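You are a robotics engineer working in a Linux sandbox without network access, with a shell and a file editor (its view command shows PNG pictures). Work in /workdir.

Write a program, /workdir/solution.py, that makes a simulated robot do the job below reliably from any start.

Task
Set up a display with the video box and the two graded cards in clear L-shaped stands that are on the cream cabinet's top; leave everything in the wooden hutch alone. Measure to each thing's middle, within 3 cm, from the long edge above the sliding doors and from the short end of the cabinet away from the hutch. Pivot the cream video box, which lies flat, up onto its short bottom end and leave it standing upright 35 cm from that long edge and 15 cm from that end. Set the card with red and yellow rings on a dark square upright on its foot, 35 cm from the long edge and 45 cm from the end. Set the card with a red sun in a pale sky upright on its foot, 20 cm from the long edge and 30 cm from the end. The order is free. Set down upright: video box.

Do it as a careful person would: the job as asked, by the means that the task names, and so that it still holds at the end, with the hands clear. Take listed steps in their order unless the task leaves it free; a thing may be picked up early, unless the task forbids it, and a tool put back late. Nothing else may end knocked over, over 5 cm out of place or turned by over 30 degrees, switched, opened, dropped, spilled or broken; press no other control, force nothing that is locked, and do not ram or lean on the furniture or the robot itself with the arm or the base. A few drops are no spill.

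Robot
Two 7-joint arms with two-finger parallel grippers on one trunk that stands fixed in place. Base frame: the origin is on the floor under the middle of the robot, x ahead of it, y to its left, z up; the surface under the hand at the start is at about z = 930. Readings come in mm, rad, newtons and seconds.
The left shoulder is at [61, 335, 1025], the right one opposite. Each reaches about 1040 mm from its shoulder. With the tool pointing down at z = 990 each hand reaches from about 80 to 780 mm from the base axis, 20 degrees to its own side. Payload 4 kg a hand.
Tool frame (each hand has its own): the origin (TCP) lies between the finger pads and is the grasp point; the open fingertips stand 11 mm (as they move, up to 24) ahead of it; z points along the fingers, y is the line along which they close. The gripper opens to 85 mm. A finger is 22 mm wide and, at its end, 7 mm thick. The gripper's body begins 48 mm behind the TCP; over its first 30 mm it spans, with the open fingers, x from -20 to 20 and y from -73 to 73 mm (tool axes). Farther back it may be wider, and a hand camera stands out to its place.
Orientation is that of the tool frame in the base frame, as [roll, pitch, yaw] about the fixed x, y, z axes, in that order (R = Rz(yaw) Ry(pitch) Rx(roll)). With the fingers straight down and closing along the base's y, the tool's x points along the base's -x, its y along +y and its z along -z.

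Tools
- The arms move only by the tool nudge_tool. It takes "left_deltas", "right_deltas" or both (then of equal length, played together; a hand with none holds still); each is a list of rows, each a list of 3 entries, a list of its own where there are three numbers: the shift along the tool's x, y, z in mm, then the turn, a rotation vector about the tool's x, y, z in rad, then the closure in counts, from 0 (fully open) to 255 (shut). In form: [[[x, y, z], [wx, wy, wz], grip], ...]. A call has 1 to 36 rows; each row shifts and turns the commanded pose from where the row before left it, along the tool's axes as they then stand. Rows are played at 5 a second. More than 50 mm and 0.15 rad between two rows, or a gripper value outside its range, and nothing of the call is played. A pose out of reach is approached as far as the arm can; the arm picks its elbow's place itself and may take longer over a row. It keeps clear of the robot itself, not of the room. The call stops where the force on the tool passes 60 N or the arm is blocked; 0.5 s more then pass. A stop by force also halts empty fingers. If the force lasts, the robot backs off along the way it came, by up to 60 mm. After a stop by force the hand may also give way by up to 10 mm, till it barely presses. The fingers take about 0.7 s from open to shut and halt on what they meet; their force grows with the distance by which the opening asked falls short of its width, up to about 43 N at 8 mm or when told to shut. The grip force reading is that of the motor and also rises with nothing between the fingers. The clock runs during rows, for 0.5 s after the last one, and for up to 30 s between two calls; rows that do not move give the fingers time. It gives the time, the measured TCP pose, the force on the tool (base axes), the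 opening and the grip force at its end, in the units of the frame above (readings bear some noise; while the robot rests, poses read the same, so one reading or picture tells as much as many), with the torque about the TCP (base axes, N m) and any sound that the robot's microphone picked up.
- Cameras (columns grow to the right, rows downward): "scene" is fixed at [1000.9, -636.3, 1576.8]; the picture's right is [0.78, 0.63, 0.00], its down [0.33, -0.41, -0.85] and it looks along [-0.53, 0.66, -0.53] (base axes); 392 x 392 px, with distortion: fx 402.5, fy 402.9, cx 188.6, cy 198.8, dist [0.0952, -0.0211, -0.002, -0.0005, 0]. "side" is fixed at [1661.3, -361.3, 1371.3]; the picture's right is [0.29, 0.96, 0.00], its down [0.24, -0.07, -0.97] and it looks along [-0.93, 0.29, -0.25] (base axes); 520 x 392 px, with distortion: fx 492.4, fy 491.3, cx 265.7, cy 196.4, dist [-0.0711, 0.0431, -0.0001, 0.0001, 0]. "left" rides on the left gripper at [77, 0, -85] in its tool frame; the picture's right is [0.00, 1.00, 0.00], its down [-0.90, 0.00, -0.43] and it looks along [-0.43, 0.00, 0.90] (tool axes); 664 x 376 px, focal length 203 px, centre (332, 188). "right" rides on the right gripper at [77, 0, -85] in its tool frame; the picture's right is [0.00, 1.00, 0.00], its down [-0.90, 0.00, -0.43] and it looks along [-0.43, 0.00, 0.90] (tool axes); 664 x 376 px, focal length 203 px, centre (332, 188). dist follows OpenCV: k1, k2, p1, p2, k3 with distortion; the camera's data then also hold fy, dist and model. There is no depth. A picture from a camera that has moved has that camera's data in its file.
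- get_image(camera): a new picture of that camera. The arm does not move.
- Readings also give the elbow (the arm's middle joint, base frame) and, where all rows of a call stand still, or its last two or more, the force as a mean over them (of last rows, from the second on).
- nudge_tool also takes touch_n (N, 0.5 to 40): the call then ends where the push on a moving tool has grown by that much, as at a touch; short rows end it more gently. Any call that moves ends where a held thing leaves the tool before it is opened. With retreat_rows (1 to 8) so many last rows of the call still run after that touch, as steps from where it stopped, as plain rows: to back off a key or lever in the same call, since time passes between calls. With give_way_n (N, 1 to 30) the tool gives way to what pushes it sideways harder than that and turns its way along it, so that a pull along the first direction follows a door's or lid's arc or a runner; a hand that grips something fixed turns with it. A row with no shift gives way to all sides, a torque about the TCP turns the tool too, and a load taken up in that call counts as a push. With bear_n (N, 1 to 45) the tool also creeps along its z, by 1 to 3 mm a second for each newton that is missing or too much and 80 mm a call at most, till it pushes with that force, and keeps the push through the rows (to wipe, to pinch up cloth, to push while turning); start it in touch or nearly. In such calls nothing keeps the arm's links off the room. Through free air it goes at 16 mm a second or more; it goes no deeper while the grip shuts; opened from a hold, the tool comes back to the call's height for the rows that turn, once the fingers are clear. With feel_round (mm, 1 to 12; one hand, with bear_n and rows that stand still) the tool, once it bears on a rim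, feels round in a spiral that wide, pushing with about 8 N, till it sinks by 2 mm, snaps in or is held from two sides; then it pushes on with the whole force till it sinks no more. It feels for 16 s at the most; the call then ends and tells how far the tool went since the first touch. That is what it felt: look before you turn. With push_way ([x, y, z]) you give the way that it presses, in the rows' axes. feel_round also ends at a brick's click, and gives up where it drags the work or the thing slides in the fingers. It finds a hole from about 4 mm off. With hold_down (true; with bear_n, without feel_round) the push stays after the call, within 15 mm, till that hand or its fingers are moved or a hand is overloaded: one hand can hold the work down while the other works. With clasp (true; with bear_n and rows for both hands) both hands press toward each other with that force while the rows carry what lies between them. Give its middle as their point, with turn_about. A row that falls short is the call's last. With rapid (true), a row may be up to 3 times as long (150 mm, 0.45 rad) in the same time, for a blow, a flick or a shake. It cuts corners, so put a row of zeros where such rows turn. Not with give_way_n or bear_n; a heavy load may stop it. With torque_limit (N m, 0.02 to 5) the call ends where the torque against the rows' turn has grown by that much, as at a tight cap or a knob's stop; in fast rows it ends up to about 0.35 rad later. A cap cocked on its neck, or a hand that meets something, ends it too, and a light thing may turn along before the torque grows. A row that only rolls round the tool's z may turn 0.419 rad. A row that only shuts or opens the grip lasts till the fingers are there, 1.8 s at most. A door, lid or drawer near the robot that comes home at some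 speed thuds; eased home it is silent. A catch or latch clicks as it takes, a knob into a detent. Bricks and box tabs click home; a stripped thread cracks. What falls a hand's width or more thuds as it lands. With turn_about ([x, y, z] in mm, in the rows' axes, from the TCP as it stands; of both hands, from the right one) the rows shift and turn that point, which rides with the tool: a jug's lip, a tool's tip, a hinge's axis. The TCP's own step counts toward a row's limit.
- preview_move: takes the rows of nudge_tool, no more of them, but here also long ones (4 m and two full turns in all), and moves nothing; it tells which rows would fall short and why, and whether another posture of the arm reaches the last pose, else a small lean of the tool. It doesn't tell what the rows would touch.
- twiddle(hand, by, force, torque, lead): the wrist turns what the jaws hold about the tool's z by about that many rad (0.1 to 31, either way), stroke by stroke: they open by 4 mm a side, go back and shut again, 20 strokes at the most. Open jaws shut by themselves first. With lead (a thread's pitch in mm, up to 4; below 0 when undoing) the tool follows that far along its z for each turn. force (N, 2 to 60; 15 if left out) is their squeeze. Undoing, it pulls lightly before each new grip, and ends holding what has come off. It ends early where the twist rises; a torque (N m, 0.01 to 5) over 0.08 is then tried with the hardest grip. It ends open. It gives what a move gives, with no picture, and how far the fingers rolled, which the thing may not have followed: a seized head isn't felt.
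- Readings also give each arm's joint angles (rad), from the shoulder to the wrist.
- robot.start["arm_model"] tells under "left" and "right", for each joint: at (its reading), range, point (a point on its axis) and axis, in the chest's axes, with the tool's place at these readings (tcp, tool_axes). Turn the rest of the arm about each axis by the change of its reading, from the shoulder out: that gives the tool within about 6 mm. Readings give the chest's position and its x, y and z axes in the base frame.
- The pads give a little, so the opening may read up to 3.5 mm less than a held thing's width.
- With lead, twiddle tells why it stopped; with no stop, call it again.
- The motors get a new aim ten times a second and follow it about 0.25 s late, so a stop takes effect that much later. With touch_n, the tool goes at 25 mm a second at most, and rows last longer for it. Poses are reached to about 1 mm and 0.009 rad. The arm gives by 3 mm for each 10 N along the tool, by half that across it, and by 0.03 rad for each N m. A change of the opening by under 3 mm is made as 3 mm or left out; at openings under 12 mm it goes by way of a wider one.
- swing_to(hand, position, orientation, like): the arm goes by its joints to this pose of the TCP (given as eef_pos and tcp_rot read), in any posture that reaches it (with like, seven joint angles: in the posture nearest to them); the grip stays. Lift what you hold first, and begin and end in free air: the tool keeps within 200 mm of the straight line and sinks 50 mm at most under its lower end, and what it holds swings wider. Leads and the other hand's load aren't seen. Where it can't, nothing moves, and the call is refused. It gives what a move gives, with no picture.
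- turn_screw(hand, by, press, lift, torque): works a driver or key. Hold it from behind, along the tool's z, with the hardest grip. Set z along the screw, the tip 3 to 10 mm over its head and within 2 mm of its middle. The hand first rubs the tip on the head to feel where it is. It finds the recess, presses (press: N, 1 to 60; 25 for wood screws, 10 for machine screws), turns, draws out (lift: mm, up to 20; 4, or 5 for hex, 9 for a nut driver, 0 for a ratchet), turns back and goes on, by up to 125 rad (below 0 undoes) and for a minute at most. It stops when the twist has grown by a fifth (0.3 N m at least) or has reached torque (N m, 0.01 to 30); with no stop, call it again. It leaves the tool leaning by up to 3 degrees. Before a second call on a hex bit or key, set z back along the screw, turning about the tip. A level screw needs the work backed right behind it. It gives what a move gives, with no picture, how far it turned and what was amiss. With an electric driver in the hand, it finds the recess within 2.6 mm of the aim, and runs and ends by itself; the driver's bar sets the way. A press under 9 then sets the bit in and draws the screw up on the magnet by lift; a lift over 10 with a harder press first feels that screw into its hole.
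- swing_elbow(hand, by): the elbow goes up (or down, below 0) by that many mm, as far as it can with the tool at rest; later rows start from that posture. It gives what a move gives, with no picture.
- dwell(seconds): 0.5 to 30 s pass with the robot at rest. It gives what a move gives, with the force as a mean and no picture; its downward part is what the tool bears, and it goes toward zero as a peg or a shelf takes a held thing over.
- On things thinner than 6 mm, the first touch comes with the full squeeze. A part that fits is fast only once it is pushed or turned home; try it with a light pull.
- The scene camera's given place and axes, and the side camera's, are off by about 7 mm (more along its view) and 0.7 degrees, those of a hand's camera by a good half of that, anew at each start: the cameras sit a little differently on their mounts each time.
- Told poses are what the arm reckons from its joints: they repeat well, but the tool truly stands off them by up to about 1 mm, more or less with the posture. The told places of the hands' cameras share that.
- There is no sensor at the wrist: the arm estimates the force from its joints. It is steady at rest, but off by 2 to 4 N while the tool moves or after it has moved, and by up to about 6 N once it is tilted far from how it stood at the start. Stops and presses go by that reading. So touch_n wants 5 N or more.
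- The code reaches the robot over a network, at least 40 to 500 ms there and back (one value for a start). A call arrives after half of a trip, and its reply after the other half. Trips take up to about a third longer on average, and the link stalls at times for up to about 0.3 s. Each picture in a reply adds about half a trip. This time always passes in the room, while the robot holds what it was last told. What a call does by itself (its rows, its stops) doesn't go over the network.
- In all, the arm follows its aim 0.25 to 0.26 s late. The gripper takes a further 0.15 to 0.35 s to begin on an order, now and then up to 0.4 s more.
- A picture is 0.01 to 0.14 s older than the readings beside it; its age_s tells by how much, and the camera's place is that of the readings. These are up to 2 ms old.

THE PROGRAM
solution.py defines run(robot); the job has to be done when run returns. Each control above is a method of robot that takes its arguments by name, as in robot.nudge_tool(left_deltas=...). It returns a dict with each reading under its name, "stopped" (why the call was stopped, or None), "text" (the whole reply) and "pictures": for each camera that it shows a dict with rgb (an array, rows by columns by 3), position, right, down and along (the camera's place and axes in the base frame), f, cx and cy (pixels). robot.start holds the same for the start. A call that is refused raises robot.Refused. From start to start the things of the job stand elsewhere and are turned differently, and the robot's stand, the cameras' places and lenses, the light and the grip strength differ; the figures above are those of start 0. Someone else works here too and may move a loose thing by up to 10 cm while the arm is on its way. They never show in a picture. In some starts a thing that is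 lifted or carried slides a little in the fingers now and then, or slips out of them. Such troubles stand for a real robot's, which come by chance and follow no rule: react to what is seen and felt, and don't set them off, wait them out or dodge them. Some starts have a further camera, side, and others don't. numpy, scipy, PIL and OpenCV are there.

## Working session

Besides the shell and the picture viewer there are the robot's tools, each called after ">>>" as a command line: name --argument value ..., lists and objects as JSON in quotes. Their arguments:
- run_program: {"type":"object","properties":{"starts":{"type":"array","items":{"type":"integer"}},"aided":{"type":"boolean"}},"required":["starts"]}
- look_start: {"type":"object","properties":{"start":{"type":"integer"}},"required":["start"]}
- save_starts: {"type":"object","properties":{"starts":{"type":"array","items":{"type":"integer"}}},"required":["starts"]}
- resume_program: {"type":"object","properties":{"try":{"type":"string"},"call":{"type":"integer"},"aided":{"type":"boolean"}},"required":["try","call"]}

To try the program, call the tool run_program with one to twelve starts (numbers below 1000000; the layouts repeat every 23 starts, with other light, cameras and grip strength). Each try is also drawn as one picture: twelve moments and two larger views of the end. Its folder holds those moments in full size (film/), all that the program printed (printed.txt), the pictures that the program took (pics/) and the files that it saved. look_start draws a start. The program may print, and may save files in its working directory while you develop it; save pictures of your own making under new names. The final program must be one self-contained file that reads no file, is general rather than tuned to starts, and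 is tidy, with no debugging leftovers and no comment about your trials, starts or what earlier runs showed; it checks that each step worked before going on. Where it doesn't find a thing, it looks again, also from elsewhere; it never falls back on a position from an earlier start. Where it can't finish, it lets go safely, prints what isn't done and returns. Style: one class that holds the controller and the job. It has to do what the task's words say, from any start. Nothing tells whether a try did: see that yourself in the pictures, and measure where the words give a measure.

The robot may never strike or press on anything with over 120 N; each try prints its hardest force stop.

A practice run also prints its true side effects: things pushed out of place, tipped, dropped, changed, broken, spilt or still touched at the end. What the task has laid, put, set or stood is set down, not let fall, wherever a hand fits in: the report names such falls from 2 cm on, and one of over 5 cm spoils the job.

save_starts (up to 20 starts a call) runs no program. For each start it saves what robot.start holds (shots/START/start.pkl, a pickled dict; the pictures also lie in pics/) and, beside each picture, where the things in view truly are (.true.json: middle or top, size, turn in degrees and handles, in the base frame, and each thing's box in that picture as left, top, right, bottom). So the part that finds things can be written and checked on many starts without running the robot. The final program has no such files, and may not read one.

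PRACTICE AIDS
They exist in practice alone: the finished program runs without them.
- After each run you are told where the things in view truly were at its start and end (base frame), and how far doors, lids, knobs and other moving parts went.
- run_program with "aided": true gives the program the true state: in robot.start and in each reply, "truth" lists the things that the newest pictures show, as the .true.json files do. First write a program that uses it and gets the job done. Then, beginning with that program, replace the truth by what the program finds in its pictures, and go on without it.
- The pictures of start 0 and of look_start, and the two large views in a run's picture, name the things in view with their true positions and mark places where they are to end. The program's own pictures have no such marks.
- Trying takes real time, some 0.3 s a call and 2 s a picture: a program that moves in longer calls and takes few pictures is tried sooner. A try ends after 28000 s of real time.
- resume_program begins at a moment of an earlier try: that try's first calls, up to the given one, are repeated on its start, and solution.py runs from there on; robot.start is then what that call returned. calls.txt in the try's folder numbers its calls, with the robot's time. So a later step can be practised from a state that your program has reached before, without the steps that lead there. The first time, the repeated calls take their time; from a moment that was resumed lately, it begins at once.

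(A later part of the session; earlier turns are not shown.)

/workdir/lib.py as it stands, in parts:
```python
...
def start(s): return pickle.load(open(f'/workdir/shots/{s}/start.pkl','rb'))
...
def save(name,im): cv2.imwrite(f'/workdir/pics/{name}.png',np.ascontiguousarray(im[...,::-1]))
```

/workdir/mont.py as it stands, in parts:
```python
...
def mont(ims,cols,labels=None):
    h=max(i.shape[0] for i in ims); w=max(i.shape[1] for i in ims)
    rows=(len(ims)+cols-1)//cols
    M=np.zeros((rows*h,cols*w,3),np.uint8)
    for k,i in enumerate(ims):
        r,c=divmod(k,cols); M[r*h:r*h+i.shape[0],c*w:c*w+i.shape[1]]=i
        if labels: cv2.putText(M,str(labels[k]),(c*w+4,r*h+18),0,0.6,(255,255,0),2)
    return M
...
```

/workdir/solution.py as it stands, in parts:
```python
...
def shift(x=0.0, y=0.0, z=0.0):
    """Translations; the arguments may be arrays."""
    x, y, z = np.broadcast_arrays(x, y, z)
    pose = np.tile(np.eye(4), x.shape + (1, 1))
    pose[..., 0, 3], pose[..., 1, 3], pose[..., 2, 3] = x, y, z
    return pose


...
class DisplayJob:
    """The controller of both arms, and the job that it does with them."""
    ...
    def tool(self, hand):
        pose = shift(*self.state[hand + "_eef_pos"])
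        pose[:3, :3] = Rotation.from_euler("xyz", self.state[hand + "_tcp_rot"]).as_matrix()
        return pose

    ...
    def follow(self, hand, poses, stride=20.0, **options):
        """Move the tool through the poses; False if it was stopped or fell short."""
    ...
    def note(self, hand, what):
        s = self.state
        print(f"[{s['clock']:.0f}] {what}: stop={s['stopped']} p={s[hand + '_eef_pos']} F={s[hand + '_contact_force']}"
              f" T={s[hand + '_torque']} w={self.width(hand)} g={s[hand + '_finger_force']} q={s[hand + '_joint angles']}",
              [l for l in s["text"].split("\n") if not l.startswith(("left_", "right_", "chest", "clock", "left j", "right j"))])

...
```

```bash
cd /workdir && cat src/c_truth.py src/d_plan.py src/e_job.py lib.py mont.py off1.py
```

```text
    def snap(self, camera):
        import pickle
        reply = self.robot.get_image(camera=camera)
        self.log = getattr(self, "log", [])
        self.log.append(dict(cam=camera, pic=reply["pictures"][camera], truth=reply.get("truth"), tag=self.tag,
                             tool=self.tool(camera) if camera in HANDS else None,
                             width=self.width(camera) if camera in HANDS else None, things=dict(self.things)))
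        pickle.dump(self.log, open("log.pkl", "wb"))
        self.from_truth(reply["truth"])

    def from_truth(self, truth):
        cards = sorted([t for t in truth if "card" in t["name"]], key=lambda t: t["centre"][0])
        for t in truth:
            T = shift(*t.get("centre", [0, 0])[:2], TOP) @ turn(Z, np.radians(t["yaw"]))
            if t["name"] == "video box":
                self.things[BOX] = T @ FLAT if t["tilt"] > 45 else T
            if t["name"] == "trinket box":
                self.clutter = [self.solid(T, (50, 65, 62))]
            if t["name"] == "cream cabinet top":
                self.corner = shift(t["top"][0] - 275, t["top"][1] - 280, TOP)
            if "card" in t["name"]:
                if SUN in self.things:
                    n = min((RINGS, SUN), key=lambda n: np.linalg.norm(self.things[n][:2, 3] - T[:2, 3]))
                else:
                    n = RINGS if t is cards[0] else SUN
                self.things[n] = T

    def survey(self):
        if self.corner is None:
            self.from_truth(self.state["truth"])
        self.tag = "survey"
        for hand, place, target in VIEWS[:5]:
            if self.aim(hand, *apply(self.corner, [place, target])):
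                self.snap(hand)
            else:
                print("no view", place)
        return True

    def confirm(self, name, hand):
        before = self.things[name]
        self.tag = "confirm " + name
        self.snap(hand)
        return np.linalg.norm(self.middle(name, before) - self.middle(name, self.things[name])) < 15

    # ---------------------------------------------------------------- planning

    @staticmethod
    def lies_flat(pose):
        return pose[2, 2] < 0.7

    @staticmethod
    def middle(name, pose):
        return apply(pose, [[0, 0, BOX_SIZE[2] / 2 if name == BOX else 0]])[0]

    def on_top(self, points):
        """Base-frame points as distances from the long edge and from the end."""
        return apply(np.linalg.inv(self.corner), points)[..., :2]

    def footroom(self, name, spots):
        """Room round a standing thing at spots (..., 2), however it is turned."""
        heights = np.array([5.0, 70.0, 130.0]) + TOP
        points = np.stack(np.broadcast_arrays(spots[..., :1], spots[..., 1:], heights), -1)
        return self.distance(points, self.loose_blocks(name)).min(-1) - (55 if name == BOX else 47)

    def lanes(self, name, start, end):
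        """Ways (k, 2) across the top that keep a carried thing off the others, best first."""
        across, along = combos(np.arange(40, DEPTH - 30, 30), np.arange(40, FREE_LENGTH - 80, 30))
        vias = np.r_[[(start + end) / 2], apply(self.corner, np.c_[across, along, 0 * along])[:, :2]]
        share = np.linspace(0, 1, 9)[1:, None]
        ways = np.concatenate([start + share * (vias[:, None] - start),
                               vias[:, None] + share * (end - vias[:, None])], 1)
        room = self.footroom(name, ways)
        length = np.linalg.norm(vias - start, axis=1) + np.linalg.norm(vias - end, axis=1)
        cost = length + 0.2 * (np.clip(40 - room, 0, None) ** 2).sum(1)
        cost[room.min(1) < min(10, self.footroom(name, start) - 1)] = np.inf
        chosen = []
        for index in np.argsort(cost):
            if np.isfinite(cost[index]) and all(np.linalg.norm(vias[index] - vias[k]) > 120 for k in chosen):
                chosen.append(index)
        return ways[chosen[:3]]

    @staticmethod
    def upper_grasps(name, tilt, roll):
        """Tool poses in a standing thing's frame that pinch its faces, tilted in their plane."""
        frame, size = (np.eye(4), BOX_SIZE) if name == BOX else (SLAB, SLAB_SIZE)
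        aside = (size[0] / 2 - 22) * np.clip(tilt / 0.9, -1, 1)
        return frame @ shift(aside, 0, size[2] - 22) @ turn(Y, np.pi + tilt) @ turn(Z, roll)

    def plan_carry(self, name, spot):
        """The easiest grasp and way that take a standing thing to a spot, or None.

        A card too far off to be met squarely is taken with the fingers askew: it turns on
        its foot as they shut.
        """
        pose, thickness = self.things[name], (BOX_SIZE if name == BOX else SLAB_SIZE)[1]
        if self.footroom(name, spot) < 12:
            return None
        lanes = self.lanes(name, pose[:2, 3], spot)
        back = shift(z=-np.linspace(0, HOVER, 4))
        for skews in ([0.0], [-0.45, -0.25, 0.25, 0.45], [-0.85, -0.65, 0.65, 0.85])[:1 if name == BOX else 3]:
            skew, tilt, roll = combos(skews, np.radians(np.arange(-75, 76, 15)), [0, np.pi])
            grasps = self.upper_grasps(name, tilt, roll)
            pinch = apply(pose, grasps[:, :3, 3]).T
            held = shift(*pinch) @ turn(Z, skew) @ shift(*-pinch) @ pose
            for lane in lanes:
                plans = []
                for hand in HANDS:
                    blocks = self.obstacles(hand, without=name)
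                    q, k = self.postures(hand, held @ grasps, 24 // len(skews))
                    hover, cost = self.rehearse(hand, q, (held @ grasps)[k, None] @ back, blocks)
                    liking = self.effort(hand, hover) + 3 * np.abs(skew[k]) + 0.8 * tilt[k] ** 2
                    best = np.argsort(cost + liking)[:min(70, np.isfinite(cost).sum())]
                    n, swivel = combos(best, np.radians(np.arange(-120, 121, 20)))
                    yaws = heading(held[k[n]])[:, None] + swivel[:, None] * np.linspace(0, 1, len(lane) + 1)[1:]
                    path = shift(*lane.T, TOP + LIFT) @ turn(Z, yaws) @ grasps[k[n], None]
                    path = np.concatenate([shift(z=LIFT) @ (held @ grasps)[k[n], None], path], 1)
                    last, carrying = self.rehearse(hand, q[n], path, blocks, thickness)
                    leaving = self.rehearse(hand, last, shift(z=-LIFT) @ path[:, -1:] @ back, blocks)[1]
                    total = np.max([cost[n], carrying, leaving], 0) + liking[n] + 0.4 * np.abs(swivel)
                    if np.isfinite(total).any():
                        m = np.argmin(total)
                        plans.append({"cost": total[m], "hand": hand, "hover": hover[n[m]], "path": path[m],
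                                      "grasp": (held @ grasps)[k[n[m]]], "hold": grasps[k[n[m]]]})
                if plans:
                    return min(plans, key=lambda plan: plan["cost"])
        return None

    def overhang(self, pose, aside=0.0):
        """How far the flat box's top end sticks out over the long edge."""
        aside = np.atleast_1d(aside)
        return -self.on_top(apply(pose, np.c_[aside, 0 * aside, 0 * aside + BOX_SIZE[2]]))[:, 0]

    def plan_pivot(self):
        """A grasp on the flat box's overhanging end and a way to tip it up on its far edge.

        Where the arm cannot follow otherwise, that edge also slides along the top.
        """
        pose, (_, thickness, length) = self.things[BOX], BOX_SIZE
        tilt, aside, roll = combos(np.radians(np.arange(-60, 61, 10)), [-30.0, 0.0, 30.0], [0, np.pi])
        grasps = shift(aside, 0, length) @ turn(Y, np.pi + tilt) @ turn(Z, roll)
        corners = self.on_top(apply(pose @ grasps, [[-11, 0, 23], [11, 0, 23]]))[..., 0].max(1)
        inward = self.corner[:3, 0] @ -pose[:3, 2]
        depth = np.minimum((-5 - corners) / max(inward, 0.1), 14)
        usable = (depth > -1) & (inward > 0.6) & (np.abs(aside) + 23 * np.abs(np.sin(tilt)) < 48)
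        grasps, tilt, aside = (shift(z=-depth) @ grasps)[usable], tilt[usable], aside[usable]
        share = np.linspace(0, 1, 16)
        tipped = shift(y=-thickness / 2) @ turn(X, -np.pi / 2 * share) @ shift(y=thickness / 2)
        clear = shift(z=depth[usable] + 24) @ grasps
        away = np.concatenate([pose @ grasps[:, None], pose @ tipped[:8] @ clear[:, None]], 1)
        back = shift(z=-np.linspace(0, HOVER, 4))
        plans = []
        for hand in HANDS:
            blocks = self.obstacles(hand, without=BOX)
            q, k = self.postures(hand, away[:, 0], 16)
            hover, cost = self.rehearse(hand, q, away[k], blocks)
            liking = self.effort(hand, hover) + 0.01 * np.abs(aside[k]) + 0.1 * (14 - depth[usable][k])
            best = np.argsort(cost + liking)[:min(150, np.isfinite(cost).sum())]
            n, slide, swivel = combos(best, [0.0, 60.0], np.radians([-60, -30, 0, 20, 40, 60, 80]))
            boxes = pose @ shift(z=slide[:, None] * share ** 2) @ turn(Y, swivel[:, None] * share ** 2) @ tipped
            path = boxes @ grasps[k[n], None]
            last, tipping = self.rehearse(hand, q[n], path, blocks, thickness)
            leaving = self.rehearse(hand, last, path[:, -1:] @ back, blocks)[1]
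            total = np.max([cost[n], tipping, leaving], 0) + liking[n] + slide / 50 + 0.5 * np.abs(swivel)
            rim = apply(boxes, np.c_[tuple(combos([-52, 0, 52], [-13, 13], [0, 60, 120, 190]))])
            total[self.distance(rim, self.loose_blocks(BOX)).min((1, 2)) < 8] = np.inf
            if np.isfinite(total).any():
                m = np.argmin(total)
                plans.append({"cost": total[m], "hand": hand, "hover": hover[n[m]], "path": path[m],
                              "approach": away[k[n[m]], ::-1], "hold": grasps[k[n[m]]]})
        return min(plans, key=lambda plan: plan["cost"], default=None)

    # ---------------------------------------------------------------- handling

    def note(self, hand, what):
        s = self.state
        print(f"[{s['clock']:.0f}] {what}: stop={s['stopped']} p={s[hand + '_eef_pos']} F={s[hand + '_contact_force']}"
              f" T={s[hand + '_torque']} w={self.width(hand)} g={s[hand + '_finger_force']} q={s[hand + '_joint angles']}",
              [l for l in s["text"].split("\n") if not l.startswith(("left_", "right_", "chest", "clock", "left j", "right j"))])

    def holds(self, hand, name):
        thickness = (BOX_SIZE if name == BOX else SLAB_SIZE)[1]
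        return thickness - 4.5 < self.width(hand) < thickness + 5 and self.state[hand + "_finger_force"] > 8

    def let_go(self, hand):
        """Ease the grip so that the thing settles between the fingers, then open and back away."""
        self.jaws(hand, self.width(hand) + 7, self.width(hand) + 15, 85)
        return self.follow(hand, [self.tool(hand) @ shift(z=-HOVER)], 15)

    def set_down(self, hand, pose):
        """Lower what the hand holds until the top bears it, or just past the planned pose."""
        self.follow(hand, [shift(z=-1.5) @ pose], 2.5, touch_n=8)
        self.note(hand, "down")

    def carry(self, name, plan):
        hand, seen = plan["hand"], self.things[name]
        if not self.bring(hand, plan["hover"]) or not self.confirm(name, hand):
            return False
        self.note(hand, "hover")
        grasp = self.things[name] @ np.linalg.inv(seen) @ plan["grasp"]
        self.follow(hand, [grasp @ shift(z=-HOVER), grasp @ shift(z=-45)], 15)
        self.follow(hand, [grasp], 6, touch_n=10)
        self.note(hand, "at grasp")
        self.confirm(name, hand)
        self.jaws(hand, *([45, 32, 20] if name == BOX else [45, 28, 18, 0]))
        self.note(hand, "shut")
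        carried = self.holds(hand, name) and self.follow(hand, [shift(z=LIFT) @ grasp, *plan["path"][1:]], 10)
        self.note(hand, "carried")
        if carried:
            self.set_down(hand, shift(z=-LIFT) @ plan["path"][-1])
        self.things[name] = self.tool(hand) @ np.linalg.inv(plan["hold"])
        self.let_go(hand)
        self.confirm(name, hand)
        return carried

    def pivot(self, plan):
        hand, seen = plan["hand"], self.things[BOX]
        if not self.bring(hand, plan["hover"]) or not self.confirm(BOX, hand):
            return False
        self.note(hand, "hover")
        moved = self.things[BOX] @ np.linalg.inv(seen)
        self.follow(hand, moved @ plan["approach"][:-3], 15)
        self.note(hand, "near")
        self.follow(hand, moved @ plan["approach"][-3:], 6, touch_n=12)
        self.note(hand, "at grasp")
        self.confirm(BOX, hand)
        self.jaws(hand, 45, 32, 20)
        self.note(hand, "shut")
        if not self.holds(hand, BOX):
            return False
        for k in range(1, 16, 3):
            self.follow(hand, moved @ plan["path"][k:k + 3], 12)
            self.note(hand, "pivot")
        self.set_down(hand, moved @ plan["path"][-1])
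        self.let_go(hand)
        self.confirm(BOX, hand)
        self.snap(hand)
        return True

    def goal(self, name):
        return apply(self.corner, [[*GOALS[name], 0]])[0, :2]

    def placed(self, name):
        pose = self.things[name]
        return not self.lies_flat(pose) and np.linalg.norm(pose[:2, 3] - self.goal(name)) < 15

    def step(self):
        for name in (BOX, RINGS, SUN):
            if self.placed(name):
                continue
            if self.lies_flat(self.things[name]):
                plan = self.plan_pivot()
                if plan:
                    print("pivot", plan["hand"], plan["cost"])
                    return self.pivot(plan)
            else:
                plan = self.plan_carry(name, self.goal(name))
                if plan:
                    print("carry", name, plan["hand"], plan["cost"])
                    return self.carry(name, plan)
        print("no plan")

    def work(self):
        self.survey()
        for _ in range(8):
            if all(self.placed(name) for name in GOALS) or self.step() is None:
                break
        self.survey()
        for hand in HANDS:
            self.travel(hand, self.rest[hand])
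        print({name: self.on_top(self.things[name][None, :3, 3]).round().tolist() for name in GOALS})


def run(robot):
    DisplayJob(robot).work()
import numpy as np, cv2, pickle, json
from mont import mont
def project(p,P):
    P=np.asarray(P,float); d=P-p['position']
    z=d@p['along']; x=d@p['right']/z; y=d@p['down']/z
    if 'dist' in p:
        k1,k2,p1,p2,k3=p['dist']; r2=x*x+y*y; f=1+k1*r2+k2*r2*r2+k3*r2**3
        x,y=x*f+2*p1*x*y+p2*(r2+2*x*x),y*f+p1*(r2+2*y*y)+2*p2*x*y
    return np.stack([p['cx']+p['f']*x,p['cy']+p.get('fy',p['f'])*y],-1)
def ray(p,uv):
    uv=np.asarray(uv,float); x=(uv[...,0]-p['cx'])/p['f']; y=(uv[...,1]-p['cy'])/p.get('fy',p['f'])
    if 'dist' in p:
        K=np.array([[p['f'],0,p['cx']],[0,p['fy'],p['cy']],[0,0,1]])
        q=cv2.undistortPoints(uv.reshape(-1,1,2),K,p['dist']).reshape(uv.shape); x,y=q[...,0],q[...,1]
    return x[...,None]*p['right']+y[...,None]*p['down']+p['along']
def onz(p,uv,z):
    d=ray(p,uv); return p['position']+d*((z-p['position'][2])/d[...,2])[...,None]
def rect(p,o,a,b,ra,rb,s=1.0):
    A,B=np.meshgrid(np.arange(ra[0],ra[1],1/s),np.arange(rb[0],rb[1],1/s))
    P=np.asarray(o,float)+A[...,None]*np.asarray(a,float)+B[...,None]*np.asarray(b,float)
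    uv=project(p,P).astype(np.float32)-0.5
    uv[((P-p['position'])@p['along'])<1]=-9
    return cv2.remap(p['rgb'],uv[...,0],uv[...,1],cv2.INTER_CUBIC)
def start(s): return pickle.load(open(f'/workdir/shots/{s}/start.pkl','rb'))
def truth(s):
    seen={}
    for c in ['scene','side','left','right']:
        try: t=json.load(open(f'/workdir/shots/{s}/pics/000_{c}.true.json'))
        except FileNotFoundError: continue
        for th in t['things']: seen[(th['name'],tuple(th.get('centre',th.get('top'))))]=th
    return list(seen.values())
def save(name,im): cv2.imwrite(f'/workdir/pics/{name}.png',np.ascontiguousarray(im[...,::-1]))
import pickle,sys,cv2,numpy as np
def mont(ims,cols,labels=None):
    h=max(i.shape[0] for i in ims); w=max(i.shape[1] for i in ims)
    rows=(len(ims)+cols-1)//cols
    M=np.zeros((rows*h,cols*w,3),np.uint8)
    for k,i in enumerate(ims):
        r,c=divmod(k,cols); M[r*h:r*h+i.shape[0],c*w:c*w+i.shape[1]]=i
        if labels: cv2.putText(M,str(labels[k]),(c*w+4,r*h+18),0,0.6,(255,255,0),2)
    return M
if __name__=='__main__':
    cam=sys.argv[1]; ss=range(int(sys.argv[2]),int(sys.argv[3])); cols=int(sys.argv[4])
    ims=[pickle.load(open(f'shots/{s}/start.pkl','rb'))['pictures'][cam]['rgb'] for s in ss]
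    cv2.imwrite(f'/workdir/pics/m_{cam}.png',mont(ims,cols,list(ss))[...,::-1])
import time,sys
from lib import start,truth
exec(open('src/a_head.py').read()+open('src/b_motion.py').read()+open('src/d_plan.py').read())
class R: pass
def mk(s):
    r=R(); r.start=start(s); j=DisplayJob(r); tr=truth(s)
    b=[t for t in tr if t['name']=='video box'][0]; j.corner=shift(b['centre'][0]-60,b['centre'][1]-180,TOP)
    j.things[BOX]=shift(*b['centre'][:2],TOP)@turn(Z,np.radians(b['yaw']))@FLAT
    cs=sorted([t for t in tr if 'card' in t['name']],key=lambda t:t['centre'][0])
    for n,c in zip((RINGS,SUN),cs): j.things[n]=shift(*c['centre'][:2],TOP)@turn(Z,np.radians(c['yaw']))
    return j
def ang(T): return np.round(np.degrees([np.arccos(-T[2,2]),np.arctan2(T[1,2],T[0,2])]))
if __name__=='__main__':
  for s in range(23):
    j=mk(s); t=time.time(); p=j.plan_pivot()
    print(s,j.corner[:2,3],end=' ')
    if p is None: print('no pivot'); 
    else:
        up=p['path'][-1]@np.linalg.inv(p['hold'])
        print(p['hand'],round(p['cost'],2),ang(p['approach'][-1]),p['hold'][:3,3].round(),(up[:2,3]-j.corner[:2,3]).round(),p['hover'].round(1),round(time.time()-t,1),'way',len(j.route(p['hand'],p['hover']) or []))
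        j.things[BOX]=up
    for n in (BOX,SUN,RINGS):
        if j.lies_flat(j.things[n]): continue
        t=time.time(); g=apply(j.corner,[[*GOALS[n],0]])[0,:2]; p=j.plan_carry(n,g)
        if p is None: print('    ',n,'NONE',round(time.time()-t,1)); continue
        new=shift(z=-LIFT)@p['path'][-1]@np.linalg.inv(p['hold']); held=p['grasp']@np.linalg.inv(p['hold'])
        print('    ',n,p['hand'],round(p['cost'],2),ang(p['grasp']),'skew',np.degrees(wrap(heading(held)-heading(j.things[n]))).round(),'swivel',np.degrees(wrap(heading(new)-heading(held))).round(),p['hover'].round(1),round(time.time()-t,1))
        j.things[n]=new
```

```bash
cd /workdir && cut -c1-420 runs/008_start0/printed.txt && ls runs/008_start0 runs/008_start0/film && cat runs/008_start0/calls.txt | cut -c1-200 | sed -n 20,70p; nproc; free -g
```

```text
pivot left 3.566066418460147
[50] hover: stop=None p=[303.6, -200.3, 1083.1] F=[0.1, 0.9, -0.1] T=[-0.15, -0.17, 0.29] w=85.3 g=0.1 q=[0.763, 0.255, -0.581, 2.135, -0.794, -0.489, 1.689] []
[53] near: stop=None p=[249.4, -199.6, 987.0] F=[-2.7, 1.9, 0.1] T=[-0.13, -0.36, 0.58] w=85.3 g=0.1 q=[1.25, 0.784, -0.456, 2.363, -0.705, -1.604, 1.688] []
[57] at grasp: stop=None p=[271.7, -200.0, 942.8] F=[-2.6, 2.3, 0.5] T=[-0.1, -0.08, 0.46] w=85.3 g=0.0 q=[1.398, 1.019, -0.159, 2.332, -0.623, -1.817, 1.56] []
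[60] shut: stop=None p=[271.7, -199.9, 943.0] F=[-2.9, 2.9, 0.9] T=[0.11, 0.02, 0.47] w=25.2 g=24.3 q=[1.398, 1.019, -0.159, 2.332, -0.623, -1.817, 1.56] []
[62] pivot: stop=None p=[284.9, -200.6, 998.2] F=[-1.6, 2.4, -0.9] T=[-0.32, -0.25, 0.33] w=25.2 g=24.8 q=[1.229, 0.639, -0.297, 2.346, -0.62, -1.323, 1.578] []
[64] pivot: stop=None p=[314.3, -200.1, 1049.1] F=[-1.8, 1.4, -2.6] T=[-0.35, -0.12, 0.38] w=25.2 g=24.9 q=[0.969, 0.34, -0.354, 2.218, -0.565, -0.679, 1.508] []
[66] pivot: stop=None p=[358.3, -200.4, 1085.2] F=[-2.1, 1.1, -2.7] T=[-0.44, -0.19, 0.32] w=25.2 g=24.8 q=[0.641, 0.258, -0.459, 1.976, -0.454, -0.098, 1.319] []
[69] pivot: stop=None p=[410.6, -199.6, 1108.6] F=[-1.1, 0.9, -2.8] T=[-0.27, -0.22, 0.3] w=25.2 g=24.5 q=[0.332, 0.368, -0.628, 1.677, -0.483, 0.361, 1.272] []
[71] pivot: stop=None p=[468.8, -199.8, 1112.8] F=[-1.8, 0.1, -1.5] T=[-0.38, -0.35, 0.43] w=25.2 g=24.8 q=[0.291, 0.562, -0.567, 1.325, -0.494, 0.784, 1.136] []
[72] down: stop=None p=[468.0, -200.2, 1112.9] F=[-0.7, 1.2, -0.5] T=[-0.39, -0.24, 0.28] w=25.2 g=24.9 q=[0.291, 0.562, -0.569, 1.328, -0.497, 0.78, 1.138] []
carry video box right 0.6392721916435472
[89] hover: stop=None p=[469.3, -232.8, 1176.1] F=[-0.1, 2.3, 0.1] T=[-0.75, 0.04, -0.17] w=85.3 g=0.1 q=[-0.089, 0.236, 0.07, 1.302, -0.532, 1.677, 1.688] []
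[93] at grasp: stop=None p=[469.2, -187.2, 1097.8] F=[-1.1, 1.8, 0.2] T=[-0.41, -0.14, -0.17] w=85.3 g=0.0 q=[-0.017, 0.248, 0.023, 1.539, -0.538, 1.408, 1.717] []
[95] shut: stop=None p=[469.1, -187.6, 1097.9] F=[-1.3, 1.2, 0.3] T=[-0.43, -0.11, -0.15] w=25.6 g=25.3 q=[-0.017, 0.248, 0.023, 1.539, -0.538, 1.408, 1.717] []
[103] carried: stop=None p=[643.4, -217.2, 1114.0] F=[-2.0, 2.9, 0.8] T=[-0.23, -0.05, -0.05] w=25.2 g=24.2 q=[0.003, 0.541, 0.131, 1.045, -0.581, 1.443, 1.368] []
[104] down: stop=stopped in row 5 (right hand): the force on the tool changed by as much as was asked; the commanded pose now lies on the row's line, as far along as the tool got p=[642.4, -217.5, 1113.5] F=[-2.1, 3.6, -1.2] T=[-0.33, -0.56, -0.25] w=25.2 g=24.0 q=[-0.002, 0.536, 0.127, 1.054, -0.583, 1.436, 1.375] ["stopped in row 5 (right hand): the force on the tool changed by as much as was asked; the commanded p
carry rings card left 0.4658011985341274
[123] hover: stop=None p=[314.2, 74.8, 1132.9] F=[-1.1, 0.6, -0.4] T=[-0.25, -0.06, 0.05] w=85.3 g=0.1 q=[0.789, 0.021, -0.105, 1.574, 0.129, 1.429, 0.754] []
[127] at grasp: stop=None p=[329.3, 73.8, 1045.2] F=[0.0, 0.1, 1.5] T=[-0.07, 0.05, 0.01] w=85.3 g=0.0 q=[0.759, 0.08, -0.106, 1.794, 0.143, 1.148, 0.742] []
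[130] shut: stop=None p=[329.3, 73.7, 1045.1] F=[0.1, 0.4, 1.2] T=[-0.12, 0.01, 0.02] w=6.1 g=40.8 q=[0.759, 0.08, -0.106, 1.796, 0.145, 1.147, 0.742] []
[137] carried: stop=None p=[641.6, 101.2, 1058.1] F=[0.7, -0.6, -0.3] T=[-0.06, 0.19, -0.05] w=6.1 g=41.4 q=[0.421, 0.66, 0.054, 0.894, 0.014, 1.419, 1.278] []
[139] down: stop=None p=[640.6, 100.9, 1045.4] F=[0.8, -1.0, 3.3] T=[-0.01, -0.04, 0.01] w=6.1 g=41.1 q=[0.422, 0.654, 0.052, 0.944, 0.017, 1.37, 1.274] []
carry sun card right 0.5546106209111843
[163] hover: stop=None p=[679.1, -49.6, 1121.2] F=[0.8, 0.7, 0.5] T=[-0.44, 0.1, -0.26] w=84.2 g=0.1 q=[0.532, 0.559, -0.031, 1.002, 0.332, 1.122, 2.168] []
[167] at grasp: stop=None p=[725.7, -49.8, 1045.1] F=[-0.4, 2.8, 1.4] T=[-0.27, 0.1, -0.36] w=84.2 g=0.0 q=[0.49, 0.684, -0.033, 1.023, 0.342, 0.972, 2.159] []
[170] shut: stop=None p=[725.9, -49.9, 1045.0] F=[-0.3, 2.3, 0.7] T=[-0.21, -0.01, -0.36] w=6.1 g=41.6 q=[0.49, 0.684, -0.033, 1.023, 0.342, 0.972, 2.159] []
[177] carried: stop=None p=[488.0, -55.2, 1060.0] F=[-0.3, 1.2, -1.4] T=[-0.17, -0.14, -0.11] w=6.1 g=41.6 q=[0.789, 0.215, -0.012, 1.723, 0.517, 0.871, 1.728] []
[179] down: stop=None p=[487.4, -55.9, 1045.1] F=[-2.2, 2.0, 5.7] T=[-0.28, -0.09, -0.35] w=6.1 g=41.0 q=[0.791, 0.227, -0.01, 1.758, 0.539, 0.833, 1.695] []
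{'video box': [[347.0, 147.0]], 'rings card': [[351.0, 450.0]], 'sun card': [[201.0, 300.0]]}
runs/008_start0:
calls.txt
film
film.png
log.pkl
pics
printed.txt
solution.py

runs/008_start0/film:
00_0s.png
01_20s.png
02_36s.png
03_53s.png
04_72s.png
05_93s.png
06_108s.png
07_130s.png
08_157s.png
09_188s.png
10_219s.png
11_253s.png
20 36.1 s swing_to
21 38.7 s swing_to
22 40.5 s swing_to
23 40.5 s get_image
24 42.1 s swing_to
25 44.7 s swing_to
26 47.6 s swing_to
27 50.1 s swing_to
28 50.1 s get_image
29 53.1 s nudge_tool
30 56.8 s nudge_tool
31 56.9 s get_image
32 59.5 s nudge_tool
33 61.8 s nudge_tool
34 64.2 s nudge_tool
35 66.5 s nudge_tool
36 68.9 s nudge_tool
37 71.2 s nudge_tool
38 72.0 s nudge_tool
39 74.5 s nudge_tool
40 76.2 s nudge_tool
41 76.3 s get_image
42 76.4 s get_image
43 79.8 s swing_to
44 81.7 s swing_to
45 84.4 s swing_to
46 86.7 s swing_to
47 88.9 s swing_to
48 88.9 s get_image
49 90.5 s nudge_tool
50 92.8 s nudge_tool
51 92.9 s get_image
52 95.3 s nudge_tool
53 102.6 s nudge_tool
54 104.2 s nudge_tool
55 106.5 s nudge_tool
56 108.5 s nudge_tool
57 108.5 s get_image
58 112.6 s swing_to
59 115.3 s swing_to
60 118.1 s swing_to
61 120.8 s swing_to
62 123.2 s swing_to
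63 123.3 s get_image
64 124.9 s nudge_tool
65 127.2 s nudge_tool
66 127.2 s get_image
67 130.0 s nudge_tool
68 137.4 s nudge_tool
69 139.3 s nudge_tool
70 141.9 s nudge_tool
2
               total        used        free      shared  buff/cache   available
Mem:               3           0           3           0           0           3
Swap:              0           0           0
```

```bash
cd /workdir && cp solution.py solution_aided_v1.py && cat >> solution.py <<'EOF'


def run(robot):
    j = DisplayJob.__new__(DisplayJob)
    j.robot = robot
    j.state = dict(robot.start)
    print(robot.start.keys())
    j.grip = {"left": 0, "right": int(round((85.5 - 20) / 0.336))}
    def tr():
        r = robot.get_image(camera="scene")
        print([t for t in r["truth"] if t["name"] == "video box"])
    j.note("right", "start"); tr()
    for k in range(6):
        j.follow("right", [shift(z=-3) @ j.tool("right")], 2.5)
        j.note("right", "down")
        if j.state["right_contact_force"][2] > 12: break
    tr()
EOF
```

```text
(no output)
```

>>> resume_program --try "008_start0" --call 53 --aided true

```text
start 0: the program ran to its end; ended at 107 s after 6 calls; force stops 0; side effects: vhs case is still touched; picture: runs/009_start0/film.png
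truly, at the start (base frame, mm): video box middle [360.0, -170.0, 943.0], turned -90.0 degrees; cream cabinet top top [575.0, -70.0, 930.0], turned -90.0 degrees; graded trading card middle [339.0, 73.0, 999.0], turned 85.0 degrees; graded trading card middle [739.0, -44.0, 999.0], turned 163.0 degrees; paperback book middle [438.0, 423.0, 1064.0], turned 0.0 degrees; paperback book middle [443.0, 446.0, 1064.0], turned 0.0 degrees; paperback book middle [442.0, 469.0, 1064.0], turned 0.0 degrees; paperback book middle [436.0, 493.0, 1064.0], turned 0.0 degrees; paperback book middle [439.0, 518.0, 1064.0], turned 0.0 degrees; compact disc case middle [460.0, 500.0, 1280.0], turned -91.0 degrees; compact disc case middle [460.0, 500.0, 1291.0], turned -87.0 degrees; compact disc case middle [460.0, 500.0, 1301.0], turned -92.0 degrees; compact disc case middle [460.0, 500.0, 1311.0], turned -93.0 degrees; paperback book middle [437.0, 541.0, 1064.0], turned 0.0 degrees; paperback book middle [440.0, 566.0, 1064.0], turned 0.0 degrees; trinket box middle [800.0, 313.0, 960.0], turned 0.0 degrees
truly, at the end (base frame, mm): video box middle [648.0, -203.0, 1025.0], turned -110.0 degrees; cream cabinet top top [575.0, -70.0, 930.0], turned -90.0 degrees; graded trading card middle [339.0, 73.0, 999.0], turned 85.0 degrees; graded trading card middle [739.0, -44.0, 999.0], turned 163.0 degrees; paperback book middle [438.0, 423.0, 1064.0], turned 0.0 degrees; paperback book middle [443.0, 446.0, 1064.0], turned 0.0 degrees; paperback book middle [442.0, 469.0, 1064.0], turned 0.0 degrees; paperback book middle [436.0, 493.0, 1064.0], turned 0.0 degrees; compact disc case middle [460.0, 500.0, 1280.0], turned -91.0 degrees; compact disc case middle [460.0, 500.0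, 1291.0], turned -87.0 degrees; paperback book middle [439.0, 518.0, 1064.0], turned 0.0 degrees; compact disc case middle [460.0, 500.0, 1301.0], turned -92.0 degrees; compact disc case middle [460.0, 500.0, 1311.0], turned -93.0 degrees; paperback book middle [437.0, 541.0, 1064.0], turned 0.0 degrees; paperback book middle [440.0, 566.0, 1064.0], turned 0.0 degrees; paperback book middle [442.0, 589.0, 1064.0], turned 0.0 degrees
dict_keys(['stopped', 'text', 'clock', 'left_eef_pos', 'left_tcp_rot', 'left_contact_force', 'left_torque', 'left_grip_width', 'left_finger_force', 'left_joint angles', 'left_elbow', 'right_eef_pos', 'right_tcp_rot', 'right_contact_force', 'right_torque', 'right_grip_width', 'right_finger_force', 'right_joint angles', 'right_elbow', "right joints allow a turn about the tool's z of", 'chest position', 'chest axes', 'truth', 'pictures', 'arm_model'])
[103] start: stop=None p=[643.5, -217.1, 1113.9] F=[-2.0, 2.9, 0.8] T=[-0.23, -0.05, -0.05] w=25.2 g=24.8 q=[0.003, 0.541, 0.131, 1.045, -0.581, 1.443, 1.368] []
[{'name': 'video box', 'centre': [648.0, -202.0, 1025.0], 'size': [105.0, 26.0, 190.0], 'yaw': -110.0, 'tilt': 1, 'foot_top_z': [930.0, 1121.0]}]
[104] down: stop=None p=[643.2, -217.5, 1113.7] F=[-3.3, 1.7, 4.0] T=[-0.13, -0.07, -0.15] w=25.2 g=24.4 q=[0.0, 0.539, 0.129, 1.049, -0.583, 1.442, 1.372] []
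[105] down: stop=None p=[642.9, -217.6, 1113.5] F=[-4.0, 2.4, 8.2] T=[-0.13, -0.16, -0.08] w=25.2 g=24.2 q=[-0.002, 0.539, 0.129, 1.051, -0.585, 1.438, 1.375] []
[106] down: stop=None p=[642.4, -217.4, 1113.5] F=[-2.6, 1.9, 11.6] T=[0.06, 0.09, 0.05] w=25.2 g=24.2 q=[0.0, 0.534, 0.129, 1.059, -0.585, 1.431, 1.379] []
[106] down: stop=None p=[642.4, -217.4, 1113.5] F=[-3.4, 2.2, 16.0] T=[-0.16, 0.24, -0.04] w=25.2 g=23.5 q=[0.0, 0.534, 0.127, 1.059, -0.583, 1.431, 1.379] []
[{'name': 'video box', 'centre': [648.0, -203.0, 1025.0], 'size': [105.0, 26.0, 190.0], 'yaw': -110.0, 'tilt': 0, 'foot_top_z': [930.0, 1120.0]}]
```

```bash
cd /workdir && cp solution_aided_v1.py solution.py && python -c "
import pickle,cv2,numpy as np
from lib import *
L=pickle.load(open('runs/008_start0/log.pkl','rb'))
for i,e in enumerate(L): print(i,e['cam'],e['tag'],e['pic']['position'].round(),e['width'])
idx=[9,12,13,15,16,14]
ims=[L[i]['pic']['rgb'] for i in idx]
save('a',mont(ims,2,idx))
idx=[18,19,20,21,22,17]
ims=[L[i]['pic']['rgb'] for i in idx]
save('b',mont(ims,2,idx))
"
```

```text
0 right survey [ 252. -224. 1310.] 85.3
1 right survey [ 555. -326. 1268.] 85.3
2 right survey [ 633. -132. 1262.] 85.3
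3 left survey [ 282.  134. 1288.] 85.3
4 left survey [ 550.  118. 1282.] 85.3
5 left confirm video box [ 220. -185. 1159.] 85.3
6 left confirm video box [ 158. -186.  943.] 85.3
7 left confirm video box [ 468. -115. 1283.] 85.3
8 left confirm video box [ 468. -116. 1283.] 85.3
9 right confirm video box [ 470. -208. 1288.] 85.3
10 right confirm video box [ 470. -163. 1210.] 85.3
11 right confirm video box [ 637. -237. 1303.] 84.2
12 left confirm rings card [ 2.930e+02 -1.000e+00  1.216e+03] 85.3
13 left confirm rings card [ 308.   -2. 1128.] 85.3
14 left confirm rings card [ 604.   27. 1215.] 85.3
15 right confirm sun card [ 574.  -23. 1155.] 84.2
16 right confirm sun card [ 620.  -23. 1079.] 84.2
17 right confirm sun card [ 334.  -29. 1154.] 84.2
18 right survey [ 255. -214. 1321.] 84.2
19 right survey [ 545. -328. 1253.] 84.2
20 right survey [ 621. -136. 1263.] 84.2
21 left survey [ 280.  124. 1304.] 85.3
22 left survey [ 549.  120. 1287.] 85.3
```

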